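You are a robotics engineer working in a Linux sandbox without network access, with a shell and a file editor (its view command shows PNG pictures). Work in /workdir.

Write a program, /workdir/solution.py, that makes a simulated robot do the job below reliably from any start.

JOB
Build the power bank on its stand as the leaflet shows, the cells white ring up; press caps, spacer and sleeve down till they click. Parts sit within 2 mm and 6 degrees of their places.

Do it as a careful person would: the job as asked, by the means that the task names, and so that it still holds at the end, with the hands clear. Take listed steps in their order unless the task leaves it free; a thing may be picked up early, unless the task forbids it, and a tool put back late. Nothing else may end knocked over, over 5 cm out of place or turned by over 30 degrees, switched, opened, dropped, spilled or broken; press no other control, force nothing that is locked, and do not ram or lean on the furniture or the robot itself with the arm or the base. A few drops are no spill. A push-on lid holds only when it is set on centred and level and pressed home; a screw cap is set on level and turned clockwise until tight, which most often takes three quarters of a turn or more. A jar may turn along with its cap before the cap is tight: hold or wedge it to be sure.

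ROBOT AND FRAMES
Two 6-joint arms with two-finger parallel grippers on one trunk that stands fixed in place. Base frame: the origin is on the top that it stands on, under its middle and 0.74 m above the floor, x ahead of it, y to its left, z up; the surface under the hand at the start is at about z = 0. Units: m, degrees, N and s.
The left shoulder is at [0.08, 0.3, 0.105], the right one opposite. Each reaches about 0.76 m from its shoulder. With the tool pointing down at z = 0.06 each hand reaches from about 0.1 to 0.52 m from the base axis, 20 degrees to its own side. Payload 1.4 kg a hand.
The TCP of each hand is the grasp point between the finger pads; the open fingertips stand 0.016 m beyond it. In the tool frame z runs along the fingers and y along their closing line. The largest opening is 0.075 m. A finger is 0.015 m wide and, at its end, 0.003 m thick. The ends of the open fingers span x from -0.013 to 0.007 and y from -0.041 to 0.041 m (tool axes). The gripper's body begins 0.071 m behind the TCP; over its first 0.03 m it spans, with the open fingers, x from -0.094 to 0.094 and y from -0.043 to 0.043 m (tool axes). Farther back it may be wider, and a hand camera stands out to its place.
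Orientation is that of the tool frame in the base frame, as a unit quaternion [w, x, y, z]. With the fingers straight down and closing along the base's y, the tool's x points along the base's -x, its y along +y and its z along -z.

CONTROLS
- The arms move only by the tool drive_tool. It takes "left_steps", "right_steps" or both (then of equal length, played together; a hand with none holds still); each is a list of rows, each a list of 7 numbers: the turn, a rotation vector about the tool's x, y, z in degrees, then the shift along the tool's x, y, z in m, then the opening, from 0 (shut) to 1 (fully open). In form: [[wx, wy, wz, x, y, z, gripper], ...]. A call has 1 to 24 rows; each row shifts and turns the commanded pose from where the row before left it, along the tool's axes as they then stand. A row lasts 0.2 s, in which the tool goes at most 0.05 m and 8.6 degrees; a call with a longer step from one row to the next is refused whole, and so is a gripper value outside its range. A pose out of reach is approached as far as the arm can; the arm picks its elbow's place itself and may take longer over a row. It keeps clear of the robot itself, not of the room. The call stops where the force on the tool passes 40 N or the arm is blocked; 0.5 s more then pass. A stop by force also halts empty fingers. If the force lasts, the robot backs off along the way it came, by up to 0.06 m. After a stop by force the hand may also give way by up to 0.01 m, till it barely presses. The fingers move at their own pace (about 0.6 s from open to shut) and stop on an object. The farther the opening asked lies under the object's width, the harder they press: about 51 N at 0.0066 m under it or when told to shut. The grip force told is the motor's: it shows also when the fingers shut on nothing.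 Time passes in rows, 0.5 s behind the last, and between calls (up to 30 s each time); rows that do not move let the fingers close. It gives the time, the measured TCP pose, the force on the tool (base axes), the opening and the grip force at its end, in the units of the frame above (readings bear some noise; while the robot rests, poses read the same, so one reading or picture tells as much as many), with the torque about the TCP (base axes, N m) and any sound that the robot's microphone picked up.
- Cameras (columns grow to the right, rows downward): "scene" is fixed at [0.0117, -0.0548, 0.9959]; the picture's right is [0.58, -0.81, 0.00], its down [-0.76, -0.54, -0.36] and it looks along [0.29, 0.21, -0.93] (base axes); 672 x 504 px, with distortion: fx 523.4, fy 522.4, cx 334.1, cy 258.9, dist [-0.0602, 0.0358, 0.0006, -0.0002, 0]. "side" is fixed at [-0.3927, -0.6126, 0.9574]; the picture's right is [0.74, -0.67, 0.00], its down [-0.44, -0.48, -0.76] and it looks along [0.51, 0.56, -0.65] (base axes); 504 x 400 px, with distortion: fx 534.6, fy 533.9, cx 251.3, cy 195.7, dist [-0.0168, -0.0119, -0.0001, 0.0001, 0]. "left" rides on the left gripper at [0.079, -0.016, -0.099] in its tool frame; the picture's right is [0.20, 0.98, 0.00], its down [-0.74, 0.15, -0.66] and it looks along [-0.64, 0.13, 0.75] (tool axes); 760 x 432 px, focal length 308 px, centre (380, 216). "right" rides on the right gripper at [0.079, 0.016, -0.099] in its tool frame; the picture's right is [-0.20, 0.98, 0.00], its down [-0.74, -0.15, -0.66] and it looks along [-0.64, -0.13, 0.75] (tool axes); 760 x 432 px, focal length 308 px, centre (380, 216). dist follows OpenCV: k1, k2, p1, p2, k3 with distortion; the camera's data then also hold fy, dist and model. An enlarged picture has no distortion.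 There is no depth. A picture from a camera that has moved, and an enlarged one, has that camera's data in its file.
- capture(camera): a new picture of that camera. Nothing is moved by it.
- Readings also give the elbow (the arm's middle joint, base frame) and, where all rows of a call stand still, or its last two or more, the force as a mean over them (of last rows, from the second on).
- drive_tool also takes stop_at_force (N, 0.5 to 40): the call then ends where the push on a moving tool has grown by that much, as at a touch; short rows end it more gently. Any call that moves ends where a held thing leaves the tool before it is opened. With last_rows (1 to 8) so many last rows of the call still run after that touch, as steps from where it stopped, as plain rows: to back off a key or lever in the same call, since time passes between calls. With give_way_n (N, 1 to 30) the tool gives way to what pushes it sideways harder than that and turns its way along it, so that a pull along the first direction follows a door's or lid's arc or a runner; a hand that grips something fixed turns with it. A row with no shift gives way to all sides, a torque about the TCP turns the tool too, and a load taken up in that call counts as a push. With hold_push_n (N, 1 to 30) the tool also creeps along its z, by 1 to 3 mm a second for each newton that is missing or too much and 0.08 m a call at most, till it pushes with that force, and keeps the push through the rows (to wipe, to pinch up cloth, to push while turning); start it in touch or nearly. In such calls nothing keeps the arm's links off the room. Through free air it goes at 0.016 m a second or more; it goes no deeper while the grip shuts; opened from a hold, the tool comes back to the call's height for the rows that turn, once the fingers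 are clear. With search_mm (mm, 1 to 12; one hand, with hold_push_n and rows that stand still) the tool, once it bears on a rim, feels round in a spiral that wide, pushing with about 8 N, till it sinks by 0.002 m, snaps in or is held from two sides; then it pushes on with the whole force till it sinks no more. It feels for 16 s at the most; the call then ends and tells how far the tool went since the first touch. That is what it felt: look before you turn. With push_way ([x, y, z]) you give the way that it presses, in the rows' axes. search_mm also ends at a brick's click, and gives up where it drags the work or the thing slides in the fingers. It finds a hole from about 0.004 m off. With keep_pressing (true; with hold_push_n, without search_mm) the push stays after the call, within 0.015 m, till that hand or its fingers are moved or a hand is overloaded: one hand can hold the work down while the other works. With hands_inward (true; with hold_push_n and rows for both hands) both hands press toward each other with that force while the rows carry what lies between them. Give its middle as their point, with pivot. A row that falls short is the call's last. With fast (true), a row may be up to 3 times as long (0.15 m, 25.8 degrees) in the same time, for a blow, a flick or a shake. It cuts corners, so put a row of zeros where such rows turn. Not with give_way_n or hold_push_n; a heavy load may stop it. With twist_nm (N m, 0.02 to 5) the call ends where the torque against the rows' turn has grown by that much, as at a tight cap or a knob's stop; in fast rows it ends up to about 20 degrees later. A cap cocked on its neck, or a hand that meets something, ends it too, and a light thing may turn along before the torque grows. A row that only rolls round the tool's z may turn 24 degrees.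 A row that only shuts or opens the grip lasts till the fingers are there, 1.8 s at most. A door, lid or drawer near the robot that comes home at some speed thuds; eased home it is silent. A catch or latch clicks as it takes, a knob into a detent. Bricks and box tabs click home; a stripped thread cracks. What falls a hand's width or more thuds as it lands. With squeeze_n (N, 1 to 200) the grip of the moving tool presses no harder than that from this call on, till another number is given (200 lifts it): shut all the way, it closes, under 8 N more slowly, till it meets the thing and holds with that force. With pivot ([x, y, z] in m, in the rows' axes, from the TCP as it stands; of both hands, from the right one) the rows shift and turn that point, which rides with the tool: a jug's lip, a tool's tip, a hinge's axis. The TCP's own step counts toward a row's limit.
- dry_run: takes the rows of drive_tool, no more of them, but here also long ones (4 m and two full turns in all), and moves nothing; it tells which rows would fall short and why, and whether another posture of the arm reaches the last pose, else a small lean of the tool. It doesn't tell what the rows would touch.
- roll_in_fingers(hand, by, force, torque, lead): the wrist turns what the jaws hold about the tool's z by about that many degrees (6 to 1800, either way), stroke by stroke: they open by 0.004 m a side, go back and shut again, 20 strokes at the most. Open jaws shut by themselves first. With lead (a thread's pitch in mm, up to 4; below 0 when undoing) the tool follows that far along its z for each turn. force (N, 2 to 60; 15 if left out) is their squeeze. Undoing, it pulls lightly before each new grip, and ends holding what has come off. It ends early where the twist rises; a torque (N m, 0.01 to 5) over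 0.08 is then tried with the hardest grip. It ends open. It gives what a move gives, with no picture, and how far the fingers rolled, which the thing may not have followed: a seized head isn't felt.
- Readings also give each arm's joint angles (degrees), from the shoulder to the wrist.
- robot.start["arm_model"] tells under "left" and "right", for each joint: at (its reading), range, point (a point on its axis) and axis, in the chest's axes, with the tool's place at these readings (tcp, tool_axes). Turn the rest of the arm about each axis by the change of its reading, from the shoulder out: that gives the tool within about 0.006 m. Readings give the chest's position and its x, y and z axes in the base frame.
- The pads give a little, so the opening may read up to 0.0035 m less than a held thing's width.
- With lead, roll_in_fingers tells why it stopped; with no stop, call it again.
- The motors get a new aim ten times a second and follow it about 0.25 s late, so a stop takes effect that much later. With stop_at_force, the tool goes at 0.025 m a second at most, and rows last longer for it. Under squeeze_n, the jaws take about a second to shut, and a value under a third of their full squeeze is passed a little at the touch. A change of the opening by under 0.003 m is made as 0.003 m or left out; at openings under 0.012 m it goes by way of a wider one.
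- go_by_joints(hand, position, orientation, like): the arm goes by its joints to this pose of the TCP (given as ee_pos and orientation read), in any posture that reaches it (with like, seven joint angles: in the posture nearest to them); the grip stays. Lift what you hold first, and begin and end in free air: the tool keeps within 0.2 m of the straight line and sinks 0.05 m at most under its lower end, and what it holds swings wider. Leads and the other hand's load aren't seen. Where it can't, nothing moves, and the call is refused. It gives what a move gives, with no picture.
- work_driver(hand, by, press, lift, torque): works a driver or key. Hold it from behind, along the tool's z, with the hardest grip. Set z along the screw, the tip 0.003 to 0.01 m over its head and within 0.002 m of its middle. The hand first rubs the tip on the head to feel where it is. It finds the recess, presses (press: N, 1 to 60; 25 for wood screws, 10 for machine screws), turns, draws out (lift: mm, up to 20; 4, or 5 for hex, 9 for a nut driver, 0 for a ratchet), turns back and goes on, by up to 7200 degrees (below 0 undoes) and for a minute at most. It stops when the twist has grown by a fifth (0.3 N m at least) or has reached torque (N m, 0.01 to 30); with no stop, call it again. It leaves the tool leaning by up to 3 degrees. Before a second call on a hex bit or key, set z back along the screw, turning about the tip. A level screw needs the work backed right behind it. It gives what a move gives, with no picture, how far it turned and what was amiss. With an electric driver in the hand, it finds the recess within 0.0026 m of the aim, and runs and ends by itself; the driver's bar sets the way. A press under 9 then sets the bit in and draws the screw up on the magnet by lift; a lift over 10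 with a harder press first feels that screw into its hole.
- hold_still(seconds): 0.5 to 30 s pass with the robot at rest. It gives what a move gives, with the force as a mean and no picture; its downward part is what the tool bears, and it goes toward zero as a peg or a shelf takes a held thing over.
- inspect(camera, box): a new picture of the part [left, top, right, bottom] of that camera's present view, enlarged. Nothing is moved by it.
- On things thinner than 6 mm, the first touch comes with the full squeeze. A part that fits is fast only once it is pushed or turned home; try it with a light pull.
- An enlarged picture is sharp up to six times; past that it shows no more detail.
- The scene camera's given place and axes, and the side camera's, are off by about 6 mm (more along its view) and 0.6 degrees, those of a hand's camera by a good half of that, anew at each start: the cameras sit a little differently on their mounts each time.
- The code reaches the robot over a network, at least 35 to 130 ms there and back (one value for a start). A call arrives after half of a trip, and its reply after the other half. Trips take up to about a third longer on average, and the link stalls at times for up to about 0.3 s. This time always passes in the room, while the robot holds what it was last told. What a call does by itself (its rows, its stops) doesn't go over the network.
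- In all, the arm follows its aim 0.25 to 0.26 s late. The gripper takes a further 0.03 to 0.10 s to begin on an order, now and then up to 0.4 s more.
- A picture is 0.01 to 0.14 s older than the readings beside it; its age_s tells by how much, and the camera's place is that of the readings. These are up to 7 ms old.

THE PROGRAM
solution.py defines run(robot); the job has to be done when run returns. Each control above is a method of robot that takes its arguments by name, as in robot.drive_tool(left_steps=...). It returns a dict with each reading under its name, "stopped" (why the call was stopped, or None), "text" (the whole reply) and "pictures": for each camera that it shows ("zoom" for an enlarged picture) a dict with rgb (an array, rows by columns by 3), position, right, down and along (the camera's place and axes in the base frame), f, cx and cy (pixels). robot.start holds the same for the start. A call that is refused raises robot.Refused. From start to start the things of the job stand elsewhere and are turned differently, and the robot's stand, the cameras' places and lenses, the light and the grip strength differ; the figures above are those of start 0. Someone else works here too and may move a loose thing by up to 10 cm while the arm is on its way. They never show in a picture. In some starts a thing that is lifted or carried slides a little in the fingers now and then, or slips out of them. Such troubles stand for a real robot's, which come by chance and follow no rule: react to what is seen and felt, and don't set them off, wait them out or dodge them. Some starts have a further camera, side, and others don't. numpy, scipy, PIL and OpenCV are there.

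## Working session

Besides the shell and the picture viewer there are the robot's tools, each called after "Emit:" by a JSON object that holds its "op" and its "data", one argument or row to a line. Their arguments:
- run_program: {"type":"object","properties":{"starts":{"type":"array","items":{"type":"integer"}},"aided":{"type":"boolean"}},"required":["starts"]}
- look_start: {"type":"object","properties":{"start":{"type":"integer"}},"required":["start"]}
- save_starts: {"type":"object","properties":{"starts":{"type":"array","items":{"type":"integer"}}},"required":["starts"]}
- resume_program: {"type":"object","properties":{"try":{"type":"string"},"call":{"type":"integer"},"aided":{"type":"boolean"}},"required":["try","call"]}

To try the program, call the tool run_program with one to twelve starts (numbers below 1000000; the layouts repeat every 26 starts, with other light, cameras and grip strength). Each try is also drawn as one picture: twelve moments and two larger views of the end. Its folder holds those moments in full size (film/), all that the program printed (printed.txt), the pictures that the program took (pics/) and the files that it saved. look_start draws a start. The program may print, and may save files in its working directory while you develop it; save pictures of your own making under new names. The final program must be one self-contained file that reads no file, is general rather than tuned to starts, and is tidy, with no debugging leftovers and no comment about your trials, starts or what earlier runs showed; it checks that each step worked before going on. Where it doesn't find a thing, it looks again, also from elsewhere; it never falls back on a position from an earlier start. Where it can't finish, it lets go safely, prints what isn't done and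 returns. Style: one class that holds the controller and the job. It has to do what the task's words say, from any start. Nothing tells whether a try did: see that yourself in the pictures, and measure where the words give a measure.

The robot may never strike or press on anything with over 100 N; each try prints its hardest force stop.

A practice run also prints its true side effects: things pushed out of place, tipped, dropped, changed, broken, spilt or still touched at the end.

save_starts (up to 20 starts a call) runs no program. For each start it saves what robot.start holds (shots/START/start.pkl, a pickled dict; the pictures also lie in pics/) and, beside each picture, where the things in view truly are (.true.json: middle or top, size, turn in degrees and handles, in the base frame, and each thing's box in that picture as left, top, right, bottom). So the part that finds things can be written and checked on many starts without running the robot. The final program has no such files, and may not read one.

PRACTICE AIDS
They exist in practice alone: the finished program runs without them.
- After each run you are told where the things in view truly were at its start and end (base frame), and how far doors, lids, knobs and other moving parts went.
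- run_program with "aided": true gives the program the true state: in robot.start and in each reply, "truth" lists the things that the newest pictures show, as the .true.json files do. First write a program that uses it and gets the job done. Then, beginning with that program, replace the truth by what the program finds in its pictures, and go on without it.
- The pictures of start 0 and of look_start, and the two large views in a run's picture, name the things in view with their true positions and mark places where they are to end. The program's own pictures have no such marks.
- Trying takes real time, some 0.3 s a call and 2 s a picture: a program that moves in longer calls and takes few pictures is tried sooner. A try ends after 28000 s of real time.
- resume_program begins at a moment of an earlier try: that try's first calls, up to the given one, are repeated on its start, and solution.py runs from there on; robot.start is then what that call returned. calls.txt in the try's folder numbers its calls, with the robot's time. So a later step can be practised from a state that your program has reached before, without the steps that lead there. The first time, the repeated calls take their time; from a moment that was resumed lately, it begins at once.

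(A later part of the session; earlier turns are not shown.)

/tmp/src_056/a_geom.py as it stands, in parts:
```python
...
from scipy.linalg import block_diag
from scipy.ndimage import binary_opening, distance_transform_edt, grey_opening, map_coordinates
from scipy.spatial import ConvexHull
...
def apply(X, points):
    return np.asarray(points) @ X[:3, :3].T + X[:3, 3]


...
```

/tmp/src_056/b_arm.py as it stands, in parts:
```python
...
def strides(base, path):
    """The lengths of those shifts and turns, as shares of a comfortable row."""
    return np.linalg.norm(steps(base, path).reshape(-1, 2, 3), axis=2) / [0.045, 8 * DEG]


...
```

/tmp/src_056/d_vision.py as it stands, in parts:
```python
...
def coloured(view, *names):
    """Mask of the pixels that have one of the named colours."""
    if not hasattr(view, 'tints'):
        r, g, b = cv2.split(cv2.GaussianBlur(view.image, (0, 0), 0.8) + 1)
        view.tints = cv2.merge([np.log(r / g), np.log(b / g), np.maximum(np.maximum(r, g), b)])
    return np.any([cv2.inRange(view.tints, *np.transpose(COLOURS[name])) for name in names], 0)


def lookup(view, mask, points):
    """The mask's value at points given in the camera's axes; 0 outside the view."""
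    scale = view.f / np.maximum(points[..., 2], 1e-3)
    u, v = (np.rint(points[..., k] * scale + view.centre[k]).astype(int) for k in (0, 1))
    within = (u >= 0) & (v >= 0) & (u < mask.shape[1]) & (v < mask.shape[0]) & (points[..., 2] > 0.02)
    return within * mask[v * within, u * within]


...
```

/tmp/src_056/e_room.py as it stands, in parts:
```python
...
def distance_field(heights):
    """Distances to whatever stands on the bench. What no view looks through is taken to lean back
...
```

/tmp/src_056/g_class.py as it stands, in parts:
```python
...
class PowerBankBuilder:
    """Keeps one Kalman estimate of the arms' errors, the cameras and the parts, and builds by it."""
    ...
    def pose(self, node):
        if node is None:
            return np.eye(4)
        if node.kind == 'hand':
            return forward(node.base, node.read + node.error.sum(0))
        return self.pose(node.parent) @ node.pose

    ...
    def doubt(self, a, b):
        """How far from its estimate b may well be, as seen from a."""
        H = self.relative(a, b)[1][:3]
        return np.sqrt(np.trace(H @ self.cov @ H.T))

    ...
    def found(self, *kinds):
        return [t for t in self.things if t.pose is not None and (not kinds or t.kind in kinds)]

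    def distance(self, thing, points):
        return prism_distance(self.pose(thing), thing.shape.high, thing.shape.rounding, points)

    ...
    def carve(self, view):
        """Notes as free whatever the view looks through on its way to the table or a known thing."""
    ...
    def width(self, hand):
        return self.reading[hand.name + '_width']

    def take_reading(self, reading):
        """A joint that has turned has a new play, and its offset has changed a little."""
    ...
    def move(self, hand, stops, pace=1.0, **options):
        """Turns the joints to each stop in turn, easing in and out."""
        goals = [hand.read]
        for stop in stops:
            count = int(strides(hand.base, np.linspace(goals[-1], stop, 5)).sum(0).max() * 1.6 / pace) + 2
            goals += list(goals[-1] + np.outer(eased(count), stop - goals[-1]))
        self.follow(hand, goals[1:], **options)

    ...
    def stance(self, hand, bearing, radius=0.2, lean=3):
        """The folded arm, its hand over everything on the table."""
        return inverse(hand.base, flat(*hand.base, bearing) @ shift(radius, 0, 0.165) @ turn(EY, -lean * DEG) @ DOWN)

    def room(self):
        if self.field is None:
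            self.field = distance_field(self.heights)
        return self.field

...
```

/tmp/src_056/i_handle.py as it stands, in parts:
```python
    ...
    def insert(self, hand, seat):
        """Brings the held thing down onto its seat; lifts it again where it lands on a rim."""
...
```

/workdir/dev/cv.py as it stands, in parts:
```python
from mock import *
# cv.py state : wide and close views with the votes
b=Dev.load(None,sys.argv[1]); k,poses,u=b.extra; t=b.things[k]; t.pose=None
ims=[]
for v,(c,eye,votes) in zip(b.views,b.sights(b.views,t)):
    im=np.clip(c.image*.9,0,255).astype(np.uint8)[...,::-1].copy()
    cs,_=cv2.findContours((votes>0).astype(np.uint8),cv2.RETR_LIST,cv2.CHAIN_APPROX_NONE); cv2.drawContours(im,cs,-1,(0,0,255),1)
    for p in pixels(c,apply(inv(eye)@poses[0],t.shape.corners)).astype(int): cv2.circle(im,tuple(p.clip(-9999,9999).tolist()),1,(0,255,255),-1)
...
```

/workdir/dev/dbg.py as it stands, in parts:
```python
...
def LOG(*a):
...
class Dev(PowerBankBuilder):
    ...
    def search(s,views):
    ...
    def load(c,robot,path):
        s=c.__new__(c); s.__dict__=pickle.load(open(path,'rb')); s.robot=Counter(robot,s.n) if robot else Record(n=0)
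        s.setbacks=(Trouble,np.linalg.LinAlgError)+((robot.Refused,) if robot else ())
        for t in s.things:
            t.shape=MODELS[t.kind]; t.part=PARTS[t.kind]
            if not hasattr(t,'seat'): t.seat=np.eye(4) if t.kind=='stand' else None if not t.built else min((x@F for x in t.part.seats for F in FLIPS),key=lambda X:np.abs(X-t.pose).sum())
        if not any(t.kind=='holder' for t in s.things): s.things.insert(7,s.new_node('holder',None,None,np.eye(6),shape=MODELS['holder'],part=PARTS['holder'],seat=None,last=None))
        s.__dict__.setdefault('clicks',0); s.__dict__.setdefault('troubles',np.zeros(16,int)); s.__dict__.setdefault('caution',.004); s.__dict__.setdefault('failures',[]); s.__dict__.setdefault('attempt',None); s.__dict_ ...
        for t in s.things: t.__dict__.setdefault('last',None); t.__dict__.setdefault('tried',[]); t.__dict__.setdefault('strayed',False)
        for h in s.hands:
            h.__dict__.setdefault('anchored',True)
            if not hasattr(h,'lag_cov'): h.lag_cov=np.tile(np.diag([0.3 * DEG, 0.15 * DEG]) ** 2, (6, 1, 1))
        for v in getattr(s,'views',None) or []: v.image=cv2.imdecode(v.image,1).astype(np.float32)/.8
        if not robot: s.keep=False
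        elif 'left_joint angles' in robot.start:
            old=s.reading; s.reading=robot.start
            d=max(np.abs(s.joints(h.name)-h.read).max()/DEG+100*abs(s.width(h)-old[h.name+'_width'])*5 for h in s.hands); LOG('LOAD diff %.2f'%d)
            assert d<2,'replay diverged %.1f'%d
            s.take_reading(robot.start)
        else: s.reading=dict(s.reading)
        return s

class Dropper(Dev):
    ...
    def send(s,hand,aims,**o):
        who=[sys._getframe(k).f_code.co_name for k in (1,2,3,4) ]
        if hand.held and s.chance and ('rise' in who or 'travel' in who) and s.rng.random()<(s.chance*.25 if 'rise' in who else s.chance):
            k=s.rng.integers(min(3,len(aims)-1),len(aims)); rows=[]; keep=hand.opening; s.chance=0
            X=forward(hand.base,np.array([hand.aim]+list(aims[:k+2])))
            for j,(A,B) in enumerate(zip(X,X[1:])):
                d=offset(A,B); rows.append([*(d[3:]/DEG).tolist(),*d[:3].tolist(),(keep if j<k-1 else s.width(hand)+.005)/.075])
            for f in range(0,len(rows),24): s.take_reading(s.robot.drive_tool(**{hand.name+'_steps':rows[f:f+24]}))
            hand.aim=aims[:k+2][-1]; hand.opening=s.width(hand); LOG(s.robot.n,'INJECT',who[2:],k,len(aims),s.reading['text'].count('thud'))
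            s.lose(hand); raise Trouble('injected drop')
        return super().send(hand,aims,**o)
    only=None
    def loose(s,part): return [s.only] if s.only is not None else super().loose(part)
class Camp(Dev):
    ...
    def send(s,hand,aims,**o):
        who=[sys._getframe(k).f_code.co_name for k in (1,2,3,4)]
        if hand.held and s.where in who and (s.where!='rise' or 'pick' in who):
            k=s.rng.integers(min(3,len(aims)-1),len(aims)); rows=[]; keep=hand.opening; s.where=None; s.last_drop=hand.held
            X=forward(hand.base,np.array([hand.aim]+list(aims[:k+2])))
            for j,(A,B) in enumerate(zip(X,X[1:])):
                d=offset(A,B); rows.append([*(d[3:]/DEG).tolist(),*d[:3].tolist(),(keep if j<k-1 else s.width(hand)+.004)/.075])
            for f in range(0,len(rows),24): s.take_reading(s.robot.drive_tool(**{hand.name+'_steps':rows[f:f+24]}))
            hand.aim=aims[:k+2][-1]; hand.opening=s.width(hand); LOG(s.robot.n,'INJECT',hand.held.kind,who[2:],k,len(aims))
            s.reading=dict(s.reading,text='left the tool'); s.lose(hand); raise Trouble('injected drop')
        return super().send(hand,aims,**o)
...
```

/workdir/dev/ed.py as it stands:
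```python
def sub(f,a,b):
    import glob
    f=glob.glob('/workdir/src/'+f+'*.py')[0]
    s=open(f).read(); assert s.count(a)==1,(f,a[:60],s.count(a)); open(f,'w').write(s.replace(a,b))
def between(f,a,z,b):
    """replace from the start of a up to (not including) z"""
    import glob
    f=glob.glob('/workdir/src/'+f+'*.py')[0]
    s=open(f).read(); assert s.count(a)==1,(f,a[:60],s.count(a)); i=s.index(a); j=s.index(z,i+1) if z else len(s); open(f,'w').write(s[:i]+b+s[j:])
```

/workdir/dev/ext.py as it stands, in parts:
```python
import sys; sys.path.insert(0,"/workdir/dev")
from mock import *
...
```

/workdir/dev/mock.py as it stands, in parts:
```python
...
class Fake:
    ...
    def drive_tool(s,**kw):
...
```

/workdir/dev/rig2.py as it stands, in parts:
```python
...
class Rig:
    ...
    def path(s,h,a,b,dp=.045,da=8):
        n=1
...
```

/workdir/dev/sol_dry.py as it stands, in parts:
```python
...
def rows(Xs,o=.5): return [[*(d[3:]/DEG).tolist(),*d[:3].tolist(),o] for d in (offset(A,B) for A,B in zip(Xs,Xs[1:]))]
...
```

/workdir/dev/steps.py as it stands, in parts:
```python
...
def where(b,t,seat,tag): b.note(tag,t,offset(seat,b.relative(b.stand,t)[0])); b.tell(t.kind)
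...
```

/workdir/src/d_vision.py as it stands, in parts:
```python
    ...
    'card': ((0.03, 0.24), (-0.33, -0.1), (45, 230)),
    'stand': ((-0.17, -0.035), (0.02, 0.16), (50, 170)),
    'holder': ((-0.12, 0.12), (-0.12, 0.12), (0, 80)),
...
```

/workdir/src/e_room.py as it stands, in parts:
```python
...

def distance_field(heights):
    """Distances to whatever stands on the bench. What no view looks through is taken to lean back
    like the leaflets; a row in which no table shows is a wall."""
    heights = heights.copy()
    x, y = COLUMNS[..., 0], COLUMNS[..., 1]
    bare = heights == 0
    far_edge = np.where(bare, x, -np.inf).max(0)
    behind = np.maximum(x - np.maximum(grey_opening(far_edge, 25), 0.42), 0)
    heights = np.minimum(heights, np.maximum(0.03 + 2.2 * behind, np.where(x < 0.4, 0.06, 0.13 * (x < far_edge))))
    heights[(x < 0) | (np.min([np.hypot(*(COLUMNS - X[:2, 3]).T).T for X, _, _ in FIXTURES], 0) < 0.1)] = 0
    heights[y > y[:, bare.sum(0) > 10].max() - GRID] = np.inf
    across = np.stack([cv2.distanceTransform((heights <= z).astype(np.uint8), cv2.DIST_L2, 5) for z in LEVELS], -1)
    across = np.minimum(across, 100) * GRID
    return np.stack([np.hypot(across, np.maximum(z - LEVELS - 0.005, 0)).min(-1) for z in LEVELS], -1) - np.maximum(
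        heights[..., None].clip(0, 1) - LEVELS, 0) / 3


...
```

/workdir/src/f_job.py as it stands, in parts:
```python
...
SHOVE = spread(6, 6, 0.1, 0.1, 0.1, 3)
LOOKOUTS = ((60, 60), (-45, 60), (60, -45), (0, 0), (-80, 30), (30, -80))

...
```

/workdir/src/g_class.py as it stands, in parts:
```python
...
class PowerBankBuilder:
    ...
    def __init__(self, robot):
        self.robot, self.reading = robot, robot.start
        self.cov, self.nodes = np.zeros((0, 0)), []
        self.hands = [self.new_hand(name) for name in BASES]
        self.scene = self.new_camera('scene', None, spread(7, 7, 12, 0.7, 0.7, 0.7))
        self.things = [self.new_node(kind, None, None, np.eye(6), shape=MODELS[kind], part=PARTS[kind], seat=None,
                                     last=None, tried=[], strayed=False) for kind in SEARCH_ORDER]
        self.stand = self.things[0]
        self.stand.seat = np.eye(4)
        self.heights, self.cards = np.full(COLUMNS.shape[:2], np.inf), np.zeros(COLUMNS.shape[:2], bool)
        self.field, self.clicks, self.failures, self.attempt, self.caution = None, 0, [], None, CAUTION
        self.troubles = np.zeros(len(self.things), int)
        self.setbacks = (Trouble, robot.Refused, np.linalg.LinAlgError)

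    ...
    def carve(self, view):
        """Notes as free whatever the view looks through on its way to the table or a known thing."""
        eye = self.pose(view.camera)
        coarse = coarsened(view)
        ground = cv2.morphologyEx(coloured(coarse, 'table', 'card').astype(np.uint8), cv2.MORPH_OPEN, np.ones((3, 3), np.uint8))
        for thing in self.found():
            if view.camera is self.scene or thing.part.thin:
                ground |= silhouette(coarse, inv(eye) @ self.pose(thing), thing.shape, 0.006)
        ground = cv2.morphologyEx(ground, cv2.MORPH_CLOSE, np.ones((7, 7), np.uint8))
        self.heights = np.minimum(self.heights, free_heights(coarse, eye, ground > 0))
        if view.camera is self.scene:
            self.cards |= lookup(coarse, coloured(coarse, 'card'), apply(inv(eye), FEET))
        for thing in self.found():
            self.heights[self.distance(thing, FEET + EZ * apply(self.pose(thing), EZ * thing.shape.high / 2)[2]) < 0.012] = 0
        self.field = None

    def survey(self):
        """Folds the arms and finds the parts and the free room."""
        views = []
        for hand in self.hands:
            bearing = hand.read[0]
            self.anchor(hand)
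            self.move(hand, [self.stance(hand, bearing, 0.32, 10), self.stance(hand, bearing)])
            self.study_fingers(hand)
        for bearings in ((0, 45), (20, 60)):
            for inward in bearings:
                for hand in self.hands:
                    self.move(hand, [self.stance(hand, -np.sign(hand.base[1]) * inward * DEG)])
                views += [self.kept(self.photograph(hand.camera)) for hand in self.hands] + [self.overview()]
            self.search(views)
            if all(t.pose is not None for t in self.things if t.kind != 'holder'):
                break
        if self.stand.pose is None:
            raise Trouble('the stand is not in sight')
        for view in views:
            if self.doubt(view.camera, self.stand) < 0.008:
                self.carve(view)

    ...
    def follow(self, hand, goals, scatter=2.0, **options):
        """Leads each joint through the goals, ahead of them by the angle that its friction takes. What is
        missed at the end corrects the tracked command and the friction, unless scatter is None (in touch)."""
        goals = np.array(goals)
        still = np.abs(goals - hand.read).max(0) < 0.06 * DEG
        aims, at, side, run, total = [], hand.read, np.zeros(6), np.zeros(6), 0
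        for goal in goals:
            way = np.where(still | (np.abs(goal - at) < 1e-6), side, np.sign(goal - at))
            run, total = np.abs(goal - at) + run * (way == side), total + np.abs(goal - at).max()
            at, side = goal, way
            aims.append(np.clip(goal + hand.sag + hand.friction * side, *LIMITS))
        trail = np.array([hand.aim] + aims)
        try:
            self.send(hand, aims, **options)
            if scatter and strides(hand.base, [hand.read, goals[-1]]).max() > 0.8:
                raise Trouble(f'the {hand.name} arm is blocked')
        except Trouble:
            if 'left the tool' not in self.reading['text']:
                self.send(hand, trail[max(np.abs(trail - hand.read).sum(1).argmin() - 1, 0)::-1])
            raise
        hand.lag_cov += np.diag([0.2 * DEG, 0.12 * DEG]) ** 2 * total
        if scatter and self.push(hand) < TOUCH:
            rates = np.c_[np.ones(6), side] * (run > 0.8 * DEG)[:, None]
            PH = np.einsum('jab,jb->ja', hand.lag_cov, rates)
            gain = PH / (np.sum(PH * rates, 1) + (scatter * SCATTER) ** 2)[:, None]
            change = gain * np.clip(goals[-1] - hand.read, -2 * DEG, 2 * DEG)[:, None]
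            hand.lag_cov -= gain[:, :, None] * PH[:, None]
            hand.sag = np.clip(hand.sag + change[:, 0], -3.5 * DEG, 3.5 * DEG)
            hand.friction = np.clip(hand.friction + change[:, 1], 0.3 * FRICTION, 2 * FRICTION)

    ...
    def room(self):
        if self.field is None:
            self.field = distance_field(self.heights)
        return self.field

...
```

```bash
cd /workdir; python3 - <<'E'
import sys; sys.path.insert(0,'/workdir/dev')
from ed import *
sub('e','''def distance_field(heights):
    """Distances to whatever stands on the bench. What no view looks through is taken to lean back
    like the leaflets; a row in which no table shows is a wall."""''','''def distance_field(heights, bins):
    """Distances to whatever stands on the bench. What no view looks through is taken to lean back
    like the leaflets, unless it is a bin or the table shows behind it; a row in which no table shows is a wall."""''')
sub('e','0.13 * (x < far_edge))))','0.13 * (bins | (x < far_edge)))))')
sub('g','''        self.heights, self.cards = np.full(COLUMNS.shape[:2], np.inf), np.zeros(COLUMNS.shape[:2], bool)
''','''        self.heights = np.full(COLUMNS.shape[:2], np.inf)
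        self.cards, self.bins = np.zeros((2, *COLUMNS.shape[:2]), bool)
''')
sub('g','''            self.cards |= lookup(coarse, coloured(coarse, 'card'), apply(inv(eye), FEET))
''','''            self.cards |= lookup(coarse, coloured(coarse, 'card'), apply(inv(eye), FEET))
            self.bins |= lookup(coarse, coloured(coarse, 'bin'), apply(inv(eye), FEET))
''')
sub('g','distance_field(self.heights)','distance_field(self.heights, self.bins)')
sub('d',"""    'stand': ((-0.17""","""    'bin': ((0.7, 2.5), (-0.45, 0.25), (30, 400)),
    'stand': ((-0.17""")
sub('g','''        for bearings in ((0, 45), (20, 60)):
            for inward in bearings:
                for hand in self.hands:
                    self.move(hand, [self.stance(hand, -np.sign(hand.base[1]) * inward * DEG)])
''','''        for stations in SURVEYS:
            for inward, roll in np.multiply(stations, DEG):
                for hand in self.hands:
                    side = np.sign(hand.base[1])
                    self.move(hand, [self.stance(hand, -side * inward) - side * roll * np.eye(6)[5]])
''')
sub('f','''LOOKOUTS =''','''SURVEYS = (((0, 0), (45, 0)), ((20, 0), (60, 90)), ((35, 90), (0, 90), (0, -90)))
LOOKOUTS =''')
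sub('g','''            if scatter and strides(hand.base, [hand.read, goals[-1]]).max() > 0.8:
                raise''','''            if scatter and strides(hand.base, [hand.read, goals[-1]]).max() > 0.8:
                hand.anchored = False
                raise''')
E
python3 - <<'E'
s=open('/workdir/dev/dbg.py').read()
s=s.replace("s.__dict__.setdefault('clicks',0);","s.__dict__.setdefault('bins',np.zeros(COLUMNS.shape[:2],bool)); s.__dict__.setdefault('clicks',0);")
s=s.replace("""            hand.aim=aims[:k+2][-1]; hand.opening=s.width(hand); LOG(s.robot.n,'INJECT',hand.held.kind""","""            hand.aim=aims[:k+2][-1]
            if s.reading['stopped']: hand.aim,hand.anchored=hand.read,False
            hand.opening=s.width(hand); LOG(s.robot.n,'INJECT',hand.held.kind""")
s=s.replace("""            for f in range(0,len(rows),24): s.take_reading(s.robot.drive_tool(**{hand.name+'_steps':rows[f:f+24]}))
            hand.aim=aims[:k+2][-1]
            if""","""            for f in range(0,len(rows),24):
                s.take_reading(s.robot.drive_tool(**{hand.name+'_steps':rows[f:f+24]}))
                if s.reading['stopped']: break
            hand.aim=aims[:k+2][-1]
            if""")
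open('/workdir/dev/dbg.py','w').write(s)
E
cat > dev/resurvey.py <<'E'
import sys; sys.path.insert(0,'/workdir/dev')
from dbg import *
ims=[]
for p in sys.argv[1:]:
    s=Dev.load(None,p); s.note=lambda *a:None; views=s.views; PowerBankBuilder.search(s,views)
    for v in views:
        if s.doubt(v.camera,s.stand)<.008: s.carve(v)
    F=s.room(); H=np.where(F<=0,LEVELS+.01,0).max(-1)
    im=np.dstack([np.clip(H*1200,0,255)]*3); im[s.bins,2]=255; im[s.cards,1]=160
    for t in s.found(): im[s.distance(t,FEET+EZ*s.pose(t)[2,3]+[0,0,.001])<0]=(255,100,0)
    ims.append(cv2.resize(im[::-1,::-1].astype(np.uint8),None,fx=3,fy=3,interpolation=0))
while len(ims)%2: ims.append(ims[0]*0)
cv2.imwrite('/workdir/v/a.png',np.vstack([np.hstack(ims[k:k+2]) for k in range(0,len(ims),2)]))
E
export OMP_NUM_THREADS=1; time python3 dev/resurvey.py runs/056_start{129,104,119,122,126,112}/state_search36.pkl
```

```text
Traceback (most recent call last):
  File "/workdir/dev/resurvey.py", line 7, in <module>
    if s.doubt(v.camera,s.stand)<.008: s.carve(v)
       ~~~~~~~^^^^^^^^^^^^^^^^^^
  File "ALL", line 1056, in doubt
    H = self.relative(a, b)[1][:3]
        ~~~~~~~~~~~~~^^^^^^
  File "ALL", line 1051, in relative
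    Z = inv(self.pose(a)) @ self.pose(b)
                            ~~~~~~~~~^^^
  File "ALL", line 1035, in pose
    return self.pose(node.parent) @ node.pose
           ~~~~~~~~~~~~~~~~~~~~~~~^~~~~~~~~~~
ValueError: matmul: Input operand 1 does not have enough dimensions (has 0, gufunc core with signature (n?,k),(k,m?)->(n?,m?) requires 1)

real	1m41.967s
user	1m41.859s
sys	0m1.497s
```

View /workdir/v/a.png

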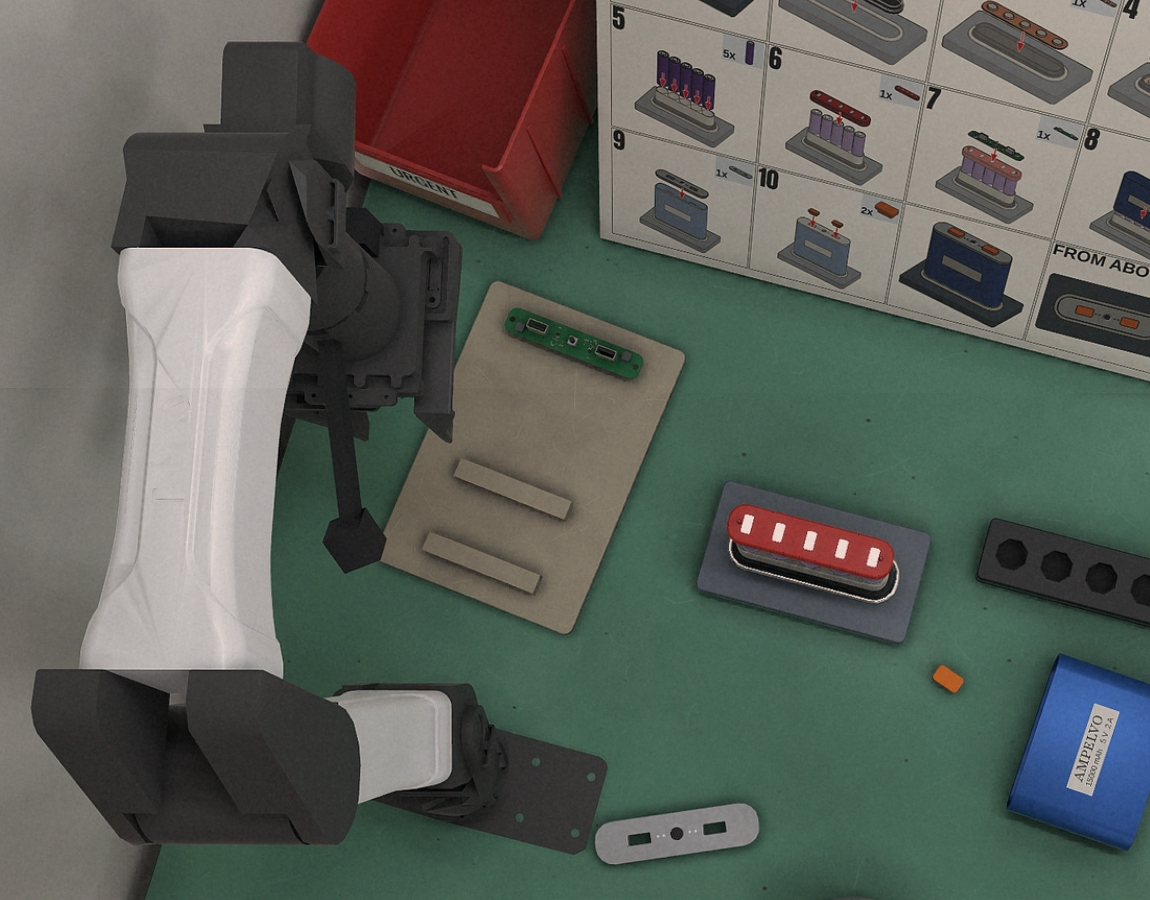

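```bash
cd /workdir; export OMP_NUM_THREADS=1; ls runs/056_start1{19,22,26,12}/state_search*|tr '\n' ' '; time python3 dev/resurvey.py runs/056_start{129,104}/state_search36.pkl
```

```text
runs/056_start112/state_search169.pkl runs/056_start112/state_search36.pkl runs/056_start112/state_search423.pkl runs/056_start112/state_search455.pkl runs/056_start112/state_search474.pkl runs/056_start112/state_search496.pkl runs/056_start112/state_search516.pkl runs/056_start112/state_search529.pkl runs/056_start112/state_search543.pkl runs/056_start112/state_search557.pkl runs/056_start112/state_search572.pkl runs/056_start112/state_search591.pkl runs/056_start112/state_search616.pkl runs/056_start112/state_search638.pkl runs/056_start112/state_search650.pkl runs/056_start112/state_search663.pkl runs/056_start112/state_search677.pkl runs/056_start112/state_search690.pkl runs/056_start112/state_search704.pkl runs/056_start112/state_search718.pkl runs/056_start119/state_search122.pkl runs/056_start119/state_search165.pkl runs/056_start119/state_search192.pkl runs/056_start119/state_search225.pkl runs/056_start119/state_search247.pkl runs/056_start119/state_search281.pkl runs/056_start119/state_search322.pkl runs/056_start119/state_search36.pkl runs/056_start119/state_search365.pkl runs/056_start119/state_search394.pkl runs/056_start119/state_search64.pkl runs/056_start122/state_search123.pkl runs/056_start122/state_search143.pkl runs/056_start122/state_search163.pkl runs/056_start122/state_search183.pkl runs/056_start122/state_search203.pkl runs/056_start122/state_search223.pkl runs/056_start122/state_search243.pkl runs/056_start122/state_search263.pkl runs/056_start122/state_search36.pkl runs/056_start122/state_search96.pkl runs/056_start126/state_search144.pkl runs/056_start126/state_search36.pkl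 runs/056_start126/state_search368.pkl runs/056_start126/state_search535.pkl runs/056_start126/state_search636.pkl runs/056_start126/state_search64.pkl runs/056_start126/state_search663.pkl runs/056_start126/state_search683.pkl runs/056_start126/state_search706.pkl runs/056_start126/state_search736.pkl runs/056_start126/state_search795.pkl runs/056_start126/state_search807.pkl runs/056_start126/state_search820.pkl runs/056_start126/state_search851.pkl runs/056_start126/state_search865.pkl runs/056_start126/state_search880.pkl runs/056_start126/state_search909.pkl runs/056_start126/state_search936.pkl 
real	0m45.661s
user	0m45.235s
sys	0m0.723s
```

View /workdir/v/a.png

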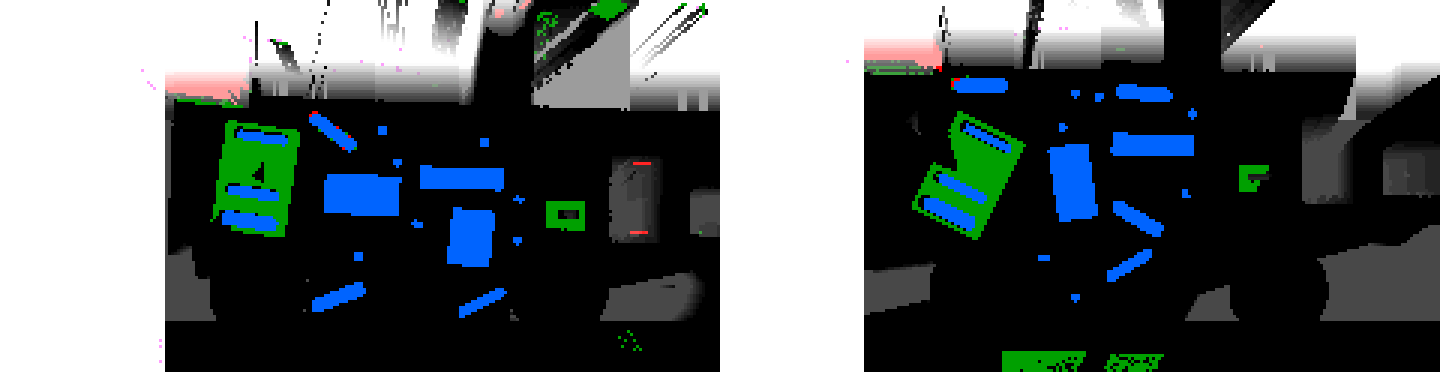

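```bash
cd /workdir; export OMP_NUM_THREADS=1; head -20 src/a_geom.py; python3 - <<'E'
import sys; sys.path.insert(0,'/workdir/dev')
from ed import *
sub('e','0.13 * (bins | (x < far_edge)))))','0.13 * (x < far_edge))))\n    heights[binary_opening(binary_closing(bins, np.ones((5, 5))), np.ones((7, 7)))] = 0.13')
sub('a','binary_opening,','binary_closing, binary_opening,')
E
python3 dev/resurvey.py runs/056_start{129,104}/state_search36.pkl; for s in 119 122; do grep -n "TROUBLE\|LOST\|INJECT\|WAYOUT\|PLAN\|IDENT\|TRUTH" runs/056_start$s/log.txt | cut -c1-170 | head -32; done
```

```text
"""Builds the power bank on its stand with two soft, camera-guided arms."""
import itertools
from types import SimpleNamespace as Record

import cv2
import numpy as np
from scipy.linalg import block_diag
from scipy.ndimage import binary_opening, distance_transform_edt, grey_opening, map_coordinates
from scipy.spatial import ConvexHull
from scipy.spatial.transform import Rotation

MM = 1e-3
DEG = np.pi / 180
EX, EY, EZ = np.eye(3)


# ---------------------------------------------------------------- rigid motions

def rot(v):
    """Rotation matrix of a rotation vector."""
104:64 PLAN foot cap [251 534 13] tilt 0 left w29 skew [0 0] tip [0 0 3] lean -0 roll -0 cost 0.0 seat 0/1
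145:98 PLAN plate [309 532 13] tilt 0 left w21 skew [0 0] tip [0 0 -1] lean 0 roll 0 cost 0.0 seat 0/1
159:109 INJECT plate ['approach', 'align'] 5 16
160:109 LOST plate [368 356 54]
162:109 TROUBLE injected drop
198:   TRUTH plate [309 363 18] z [0.014, 0.021] yaw -88.0 tilt 12 | est [319 359 16] yaw -88 tilt 162
219:128 IDENT True
220:   TRUTH plate [309 363 18] z [0.014, 0.021] yaw -88.0 tilt 12 | est [319 359 19] yaw -90 tilt 10
226:   TRUTH spacer [150 221 11] z [0.0, 0.022] yaw 16.0 tilt 0 | est [551 682 18] yaw -78 tilt 20
275:134 IDENT False
276:   TRUTH spacer [150 221 11] z [0.0, 0.022] yaw 16.0 tilt 0 | est [531 666 22] yaw -90 tilt 45
286:   TRUTH spacer [150 221 11] z [0.0, 0.022] yaw 16.0 tilt 0 | est [532 -399 26] yaw -24 tilt 32
335:141 IDENT False
336:   TRUTH spacer [150 221 11] z [0.0, 0.022] yaw 16.0 tilt 0 | est [532 -399 26] yaw -24 tilt 32
339:141 PLAN plate [319 359 17] tilt 10 left w21 skew [0 0] tip [0 0 -1] lean -0 roll 10 cost 7.6 seat 0/-1
350:151 TROUBLE the left fingers have landed on something
382:   TRUTH spacer [150 221 11] z [0.0, 0.022] yaw 16.0 tilt 0 | est [559 677 14] yaw -81 tilt 11
431:171 IDENT False
432:   TRUTH spacer [150 221 11] z [0.0, 0.022] yaw 16.0 tilt 0 | est [523 651 38] yaw -90 tilt 38
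435:171 PLAN plate [318 360 17] tilt 10 left w21 skew [0 0] tip [0 0 1] lean -20 roll -10 cost 8.8 seat 0/-1
445:179 LOST plate [319 357 18]
446:179 TROUBLE the plate was not gripped well
481:   TRUTH plate [307 363 17] z [0.014, 0.021] yaw -88.0 tilt 10 | est [317 357 17] yaw 90 tilt 173
506:199 IDENT True
507:   TRUTH plate [307 363 17] z [0.014, 0.021] yaw -88.0 tilt 10 | est [315 360 18] yaw -90 tilt 9
513:   TRUTH spacer [150 221 11] z [0.0, 0.022] yaw 16.0 tilt 0 | est [507 644 49] yaw -86 tilt 36
562:205 IDENT False
563:   TRUTH spacer [150 221 11] z [0.0, 0.022] yaw 16.0 tilt 0 | est [511 646 41] yaw -82 tilt 160
566:205 PLAN plate [315 360 17] tilt 9 left w21 skew [0 0] tip [0 0 0] lean 10 roll -9 cost 10.0 seat 0/-1
575:212 TROUBLE the left fingers have landed on something
603:225 PLAN plate [317 360 17] tilt 9 left w21 skew [0 0] tip [0 0 1] lean 19 roll 9 cost 10.6 seat 0/-1
612:233 TROUBLE the left fingers have landed on something
112:36 PLAN foot cap [131 488 13] tilt 0 left w29 skew [0 0] tip [0 0 3] lean 0 roll -0 cost 0.0 seat 0/-1
158:73 PLAN plate [187 477 13] tilt 0 left w21 skew [0 0] tip [0 0 -1] lean 0 roll 0 cost 0.0 seat 0/-1
171:83 INJECT plate ['move', 'travel'] 11 38
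172:83 LOST plate [231 444 68]
174:83 TROUBLE injected drop
206:   TRUTH plate [218 462 7] z [0.005, 0.008] yaw -116.0 tilt 0 | est [211 462 4] yaw -114 tilt 173
235:103 IDENT True
236:   TRUTH plate [218 462 7] z [0.005, 0.008] yaw -116.0 tilt 0 | est [213 462 6] yaw -114 tilt 0
239:103 PLAN plate [213 462 4] tilt 0 left w21 skew [0 0] tip [0 0 1] lean 20 roll 0 cost 2.1 seat 0/-1
248:110 TROUBLE the left fingers have landed on something
272:123 PLAN plate [212 463 5] tilt 0 left w21 skew [0 0] tip [0 0 0] lean -10 roll 0 cost 3.2 seat 0/-1
281:130 TROUBLE the left fingers have landed on something
305:143 PLAN plate [212 463 5] tilt 0 left w21 skew [0 0] tip [32 0 0] lean 10 roll 0 cost 5.8 seat 0/-1
314:150 TROUBLE the left fingers have landed on something
339:163 PLAN plate [212 464 5] tilt 0 left w21 skew [0 0] tip [-32 0 0] lean 10 roll 0 cost 6.0 seat 0/-1
348:170 TROUBLE the left fingers have landed on something
372:183 PLAN plate [212 463 5] tilt 0 left w21 skew [0 0] tip [-32 0 1] lean -20 roll 0 cost 6.2 seat 0/-1
381:190 TROUBLE the left fingers have landed on something
405:203 PLAN plate [212 463 5] tilt 0 left w21 skew [0 0] tip [0 0 1] lean 30 roll 0 cost 7.0 seat 0/-1
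414:210 TROUBLE the left fingers have landed on something
438:223 PLAN plate [212 464 5] tilt 1 left w21 skew [0 0] tip [32 0 -1] lean 0 roll 1 cost 9.3 seat 0/-1
447:230 TROUBLE the left fingers have landed on something
471:243 PLAN plate [212 464 5] tilt 1 left w21 skew [0 0] tip [-32 0 -1] lean 0 roll 1 cost 9.8 seat 0/-1
480:250 TROUBLE the left fingers have landed on something
506:263 PLAN plate [212 464 5] tilt 1 left w21 skew [0 0] tip [0 0 2] lean 40 roll 1 cost 10.1 seat 0/-1
515:270 TROUBLE the left fingers have landed on something
```

View /workdir/v/a.png

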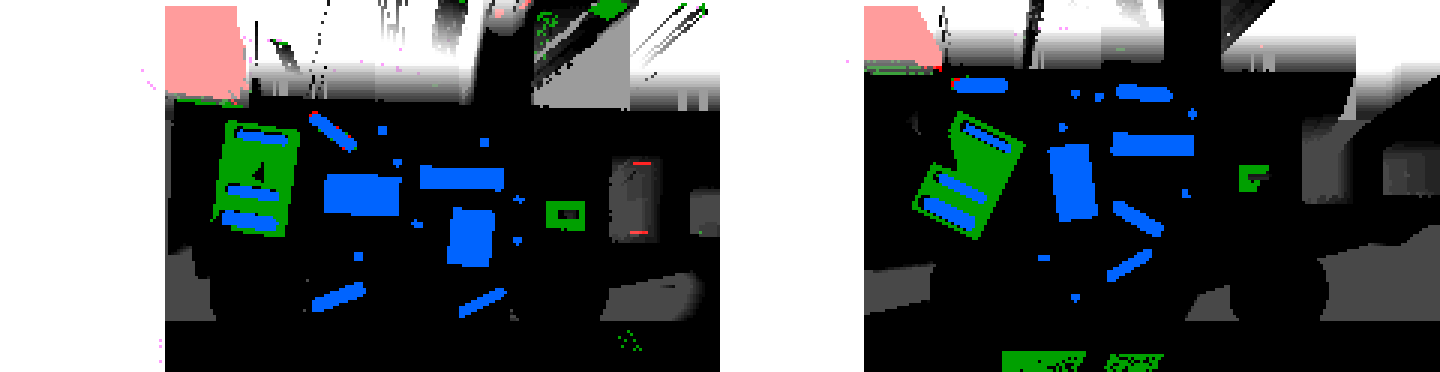

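```bash
cd /workdir; sed -n 239,248p runs/056_start122/log.txt | cut -c1-150; sed -n 339,350p runs/056_start119/log.txt | cut -c1-150;  cat src/c_shapes.py
```

```text
103 PLAN plate [213 462 4] tilt 0 left w21 skew [0 0] tip [0 0 1] lean 20 roll 0 cost 2.1 seat 0/-1
103 route left 0.0 [36 -8 29 43 -19 46 43 -19 46]
104    mv l 16 t154 d [7.2 -10.7 16.4 -28.0 -6.8 82.5] miss [0.06 -0.34 -0.05 0.04 -0.01 -0.22] F [1.4 0.8 0.8]
105 observe plate left f307 OK m1.00 s1.00 [0.5 -0.0 -0.0 -0.0 -0.2 -0.4]
106    mv l 4 t156 d [-0.0 1.6 3.8 -5.2 -0.1 0.6] miss [-0.08 -0.09 0.10 0.25 -0.15 0.28] F [1.0 0.0 1.4]
107 observe plate left f682 OK m0.99 s1.00 [-0.5 -0.5 -0.2 -0.1 -0.1 -0.0]
108    mv l 6 t157 d [0.0 1.5 2.9 -4.7 0.1 -0.3] miss [0.10 -0.69 -1.70 3.01 0.10 0.14] F [-1.2 -3.2 13.3]
108 lowered [-1.49 1.43 -8.44 -0.34 0.55 0.13]
110    mv l 5 t160 d [-0.0 -1.6 -3.7 5.3 0.0 -0.0] miss [-0.05 0.18 0.12 -0.30 -0.02 -0.05] F [-0.1 -0.1 -1.2]
110 TROUBLE the left fingers have landed on something
141 PLAN plate [319 359 17] tilt 10 left w21 skew [0 0] tip [0 0 -1] lean -0 roll 10 cost 7.6 seat 0/-1
141 route right 0.0 [-24 44 -37 -60 -8 13 -60 -8 13]
143    mv r 26 t198 d [-36.5 -52.1 49.3 4.7 -30.5 84.2] miss [0.00 0.18 -0.74 0.06 0.10 -0.30] F [0.6 -1.9 0.2]
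143 route left 0.0 [60 -8 13 5 -11 36 5 -11 36]
145    mv l 31 t205 d [-55.1 -3.1 23.8 -26.0 -1.0 91.5] miss [-0.20 -0.44 0.27 -0.28 -0.56 -0.11] F [1.9 1.2 1.1]
146 observe plate left f307 OK m1.00 s0.96 [-1.6 0.6 0.5 0.2 0.1 0.0]
147    mv l 5 t207 d [0.5 1.5 5.8 -7.0 0.6 0.4] miss [0.16 0.57 0.09 0.14 0.11 0.39] F [-0.5 0.4 1.3]
148 observe plate left f591 OK m0.96 s1.00 [-2.2 0.5 -1.1 0.1 -0.1 0.3]
149    mv l 7 t209 d [0.3 2.0 2.1 -4.9 -0.2 -0.2] miss [-0.14 -0.41 -0.94 2.28 -0.08 0.11] F [-2.0 -2.6 8.7]
149 lowered [-0.83 -2.17 -4.86 0.90 -0.14 0.20]
151    mv l 5 t212 d [0.1 -2.3 -2.9 5.2 -0.0 0.1] miss [0.14 0.32 -0.35 -0.07 0.01 -0.06] F [0.1 -0.2 -1.1]
151 TROUBLE the left fingers have landed on something


# ---------------------------------------------------------------- the parts

def model(bodies, loops=(), plain=False):
    """A thing as convex bodies and level loops on the first of them. Each comes with the colour
    weights under which its inside is brighter than its surroundings (None: its outline is unused).
    The bodies of a plain thing don't show against each other."""
    corners = np.vstack([points for points, _ in bodies])
    rounding = (corners.max(0)[:2].sum() - corners[:, :2].sum(1).max()) / (2 - np.sqrt(2))
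    return Record(bodies=bodies, loops=loops, plain=plain, bounds=[planes(points) for points, _ in bodies],
                  corners=corners[ConvexHull(corners).vertices], low=corners.min(0), high=corners.max(0),
                  middle=(corners.min(0) + corners.max(0)) / 2, rounding=rounding)


def jaws(width):
    """Both fingers and the gripper's body in the tool's axes."""
    tip = [(5.8, 0, 16), (-4.6, 0, 16), (7, 1.7, 15.4), (6.8, 2.73, 15), (-4.6, 2, 15.4),
           (5, 0, -3), (-21.3, 0, -3), (6.8, 5.9, -3), (-19, 4, -3)]
    root = [(7.5, 0, -2), (-21, 0, -2), (7.5, 6.5, -2), (-21, 6.5, -2), (-55, 0, -32),
            (7.5, 0, -57), (-95, 0, -45), (-95, 30, -45), (7.5, 31, -45), (7.5, 31, -57)]
    return model([((np.array(points) * MM + EY * (width / 2 + 0.18 * MM)) * [1, side, 1], weights)
                  for points, weights in ((tip, DARK), (root, None)) for side in (1, -1)] +
                 [(slab(104, 90, 1, -80, -56, x=-43, steps=1), None)])


DARK, LIGHT = (-0.25, -0.45, -0.3), (0.7, -0.1, 0.4)
ROW = np.arange(-2, 3) * 21.0
PINS, PORTS = (-47.0, 47.0), (-26.0, 26.0)
MODELS = {
    'stand': model([(slab(150.1, 80.1, 5.4, 13.4, 13.8), (-0.1, -0.9, 1))],
                   [(rounded(121, 37.4, 16.4, 17), (0.5, 0.5, 0)), (rounded(114.8, 30.8, 13.1, 16.5), (-0.5, -0.5, 0))]),
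    'holder': model([(slab(167.4, 43, 3, 0, 16), DARK)], [(disc(11, 16, x, steps=8, phase=0.5), DARK) for x in ROW * 32 / 21]),
    'foot cap': model([(np.vstack([slab(113.4, 29.4, 12.6, 0, 4.5, 0.6), slab(109.6, 26, 11, 5, 9.8, 0.3)]),
                        (-0.4, -0.4, -0.2))]),
    'plate': model([(slab(105.2, 21.4, 8.8, 0, 1.2), (1, -0.6, -0.4))] +
                   [(np.vstack([disc(5.8, 1.2, x), disc(5.2, 3, x)]), (-0.9, 0.1, 0.8)) for x in ROW]),
    'spacer': model([(slab(106.2, 22.2, 8.9, 0, 22, 0.25, steps=3), LIGHT)],
                    [(disc(9.8, 22, x, steps=12, phase=0.5), DARK) for x in ROW]),
    'cell': model([(np.vstack([disc(8.7, 0), disc(9.2, 0.5), disc(9.2, 63.4), disc(8.9, 63.8)]), (0.5, -1, 0.6)),
                   (np.vstack([disc(4.1, 64), disc(4.1, 65)]), None)], [(disc(7.33, 64.2), (0, 1, 0))]),
    'bridge': model([(slab(109.6, 25.4, 10.7, 0, 10.3, 1), (1, -1, 0))],
                    [(rounded(6.2, 12.2, 1, 10.4, x), (0, 0.5, 0.5)) for x in ROW]),
    'board': model([(slab(101.8, 18.5, 5.8, 0, 1.6), (-1, 0.7, -0.2))] +
                   [(slab(14.2, 6.6, 0.3, 1.6, 10.2, 0, x, steps=1), None) for x in PORTS],
                   [(disc(1.85, 1.6, x), (1, -0.6, 0)) for x in PINS] +
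                   [(rounded(12.6, 5, 0.1, 10.2, x, steps=1), DARK) for x in PORTS]),
    'sleeve': model([(slab(113.4, 29.4, 12.6, 0, 86), (-0.4, -0.6, 1))] +
                    [(slab(60.4, 0.1, 0.01, 35.7, 54, y=y, steps=1), (0.6, 0, -0.6)) for y in (-14.65, 14.65)],
                    [(rounded(111, 27, 11.4, z), (0.3, 0, -1)) for z in (0, 86)]),
    'top cap': model([(slab(113.4, 29.4, 12.6, 3.2, 7, 0.45), (1, -0.6, 0.2)), (slab(109.6, 26, 11, 0, 3.2), None)],
                     [(rounded(15.4, 7.4, 0.1, z, x, steps=1), DARK) for x in PORTS for z in (0, 7)] +
                     [(disc(4.5, 7.5), DARK), (rounded(109.6, 26, 11, 0), LIGHT)]),
    'dust cap': model([(slab(20, 12, 2.6, 5, 9, 0.4), (1, -0.4, -0.6)), (slab(13.7, 6, 0.5, 0, 5), (1, -0.4, -0.6))],
                      plain=True),
}
```

```bash
cd /workdir; python3 dev/show.py 056_start122 105,107 "cols=2,gamma=.8"; cp v/a.png v/b.png; python3 dev/show.py 056_start119 146,148 "cols=2,gamma=.8"; python3 -c "
import cv2,numpy as np
a,b=cv2.imread('v/b.png'),cv2.imread('v/a.png'); cv2.imwrite('v/a.png',np.vstack([a,b]))"
```

```text
(no output)
```

View /workdir/v/a.png

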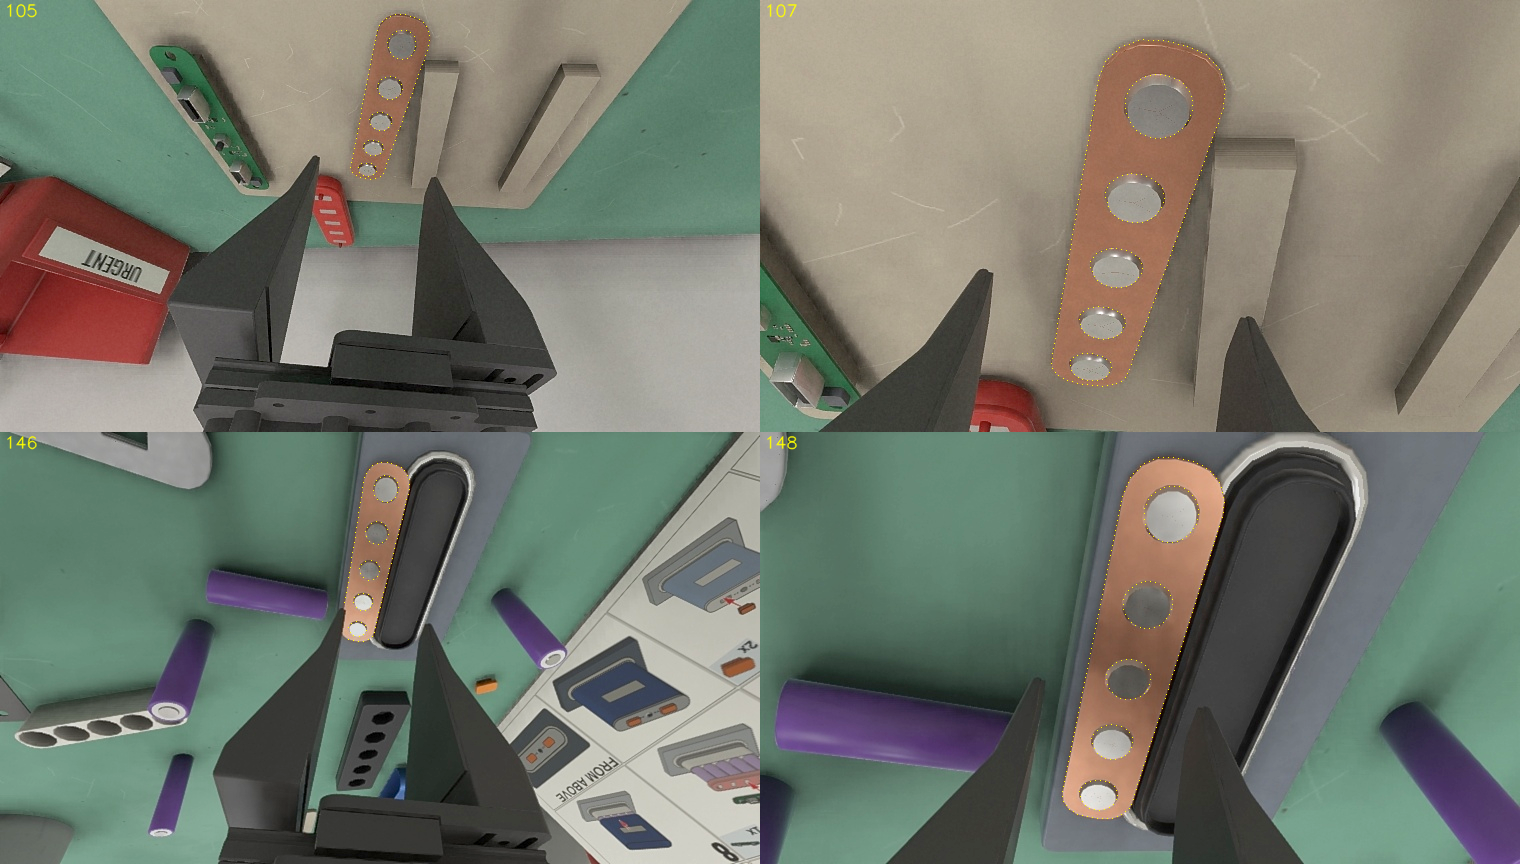

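```bash
cd /workdir; grep -n "TROUBLE\|LOST\|INJECT\|WAYOUT\|PLAN\|IDENT\|TRUTH" runs/056_start126/log.txt | cut -c1-170 | tail -42; python3 dev/cv.py runs/056_start112/state_close461.pkl "[0,1,2,3]"
```

```text
1259:663 WAYOUT dust cap 2.74 left [16 58 0]
1270:670 LOST dust cap [417 257 5]
1287:   TRUTH dust cap [388 224 5] z [-0.003, 0.012] yaw -105.0 tilt 58 | est [395 227 4] yaw -121 tilt 38
1316:691 IDENT True
1317:   TRUTH dust cap [388 224 5] z [-0.003, 0.012] yaw -105.0 tilt 58 | est [396 228 5] yaw -105 tilt 58
1318:691 PLAN dust cap [400 227 2] tilt 58 left w20 skew [0 -18] tip [0 0 6] lean 27 roll -9 cost 79.0 aside
1323:693 LOST dust cap [396 228 5]
1324:693 TROUBLE the dust cap is not where it was
1341:   TRUTH dust cap [388 224 5] z [-0.003, 0.012] yaw -105.0 tilt 58 | est [395 228 4] yaw -112 tilt 42
1370:714 IDENT True
1371:   TRUTH dust cap [388 224 5] z [-0.003, 0.012] yaw -105.0 tilt 58 | est [396 228 5] yaw -105 tilt 58
1372:714 PLAN dust cap [400 227 2] tilt 58 left w20 skew [15 0] tip [0 0 6] lean 28 roll -14 cost 74.4 aside
1373:714 WAYOUT dust cap 2.14 left [0 60 0]
1388:723 LOST dust cap [396 290 5]
1405:   TRUTH dust cap [380 278 5] z [-0.003, 0.012] yaw -87.0 tilt 58 | est [388 282 5] yaw -83 tilt 55
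1434:743 IDENT True
1435:   TRUTH dust cap [380 278 5] z [-0.003, 0.012] yaw -87.0 tilt 58 | est [390 282 5] yaw -87 tilt 59
1436:743 PLAN dust cap [394 282 3] tilt 59 left w20 skew [0 0] tip [0 0 6] lean 29 roll -0 cost 72.2 aside
1454:759 PLAN dust cap [349 309 0] tilt 0 left w12 skew [0 0] tip [0 0 5] lean 0 roll 0 cost 54.6 seat -26/-1
1492:781 LOST dust cap [216 319 109]
1493:781 TROUBLE the dust cap is not where it was let go
1522:   TRUTH dust cap [148 301 5] z [-0.003, 0.012] yaw -177.0 tilt 58 | est [157 305 5] yaw -14 tilt 69
1542:824 IDENT True
1543:   TRUTH dust cap [148 301 5] z [-0.003, 0.012] yaw -177.0 tilt 58 | est [156 303 5] yaw -177 tilt 60
1544:824 PLAN dust cap [156 299 3] tilt 60 left w20 skew [0 18] tip [0 0 6] lean -28 roll -9 cost 236.9 aside
1545:824 WAYOUT dust cap 149.95 right [-0 -140 0]
1557:835 TROUBLE the right arm would meet the robot
1567:851 PLAN dust cap [156 301 3] tilt 60 left w20 skew [0 18] tip [0 0 6] lean -28 roll -9 cost 224.6 aside
1568:851 WAYOUT dust cap 170.16 None None
1572:853 TROUBLE the left arm would meet the robot
1579:865 PLAN dust cap [156 301 3] tilt 60 left w20 skew [0 18] tip [0 0 6] lean -28 roll -9 cost 289.2 aside
1580:865 WAYOUT dust cap 240.77 None None
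1584:867 TROUBLE the left arm would meet the robot
1593:880 PLAN dust cap [156 301 3] tilt 60 left w20 skew [0 18] tip [0 0 6] lean -28 roll -9 cost 363.5 aside
1594:880 WAYOUT dust cap 317.25 right [36 -135 0]
1609:893 TROUBLE the right fingers have landed on something
1622:909 PLAN dust cap [156 301 3] tilt 58 left w12 skew [0 0] tip [0 0 5] lean -0 roll -58 cost 367.0 seat -26/1
1623:909 WAYOUT dust cap 318.28 right [36 -135 0]
1636:921 TROUBLE the right fingers have landed on something
1647:936 PLAN dust cap [156 301 3] tilt 58 left w12 skew [0 0] tip [0 0 5] lean -0 roll -58 cost 367.5 seat -26/1
1648:936 WAYOUT dust cap 317.49 right [135 36 0]
1652:939 TROUBLE the right arm would meet the robot
```

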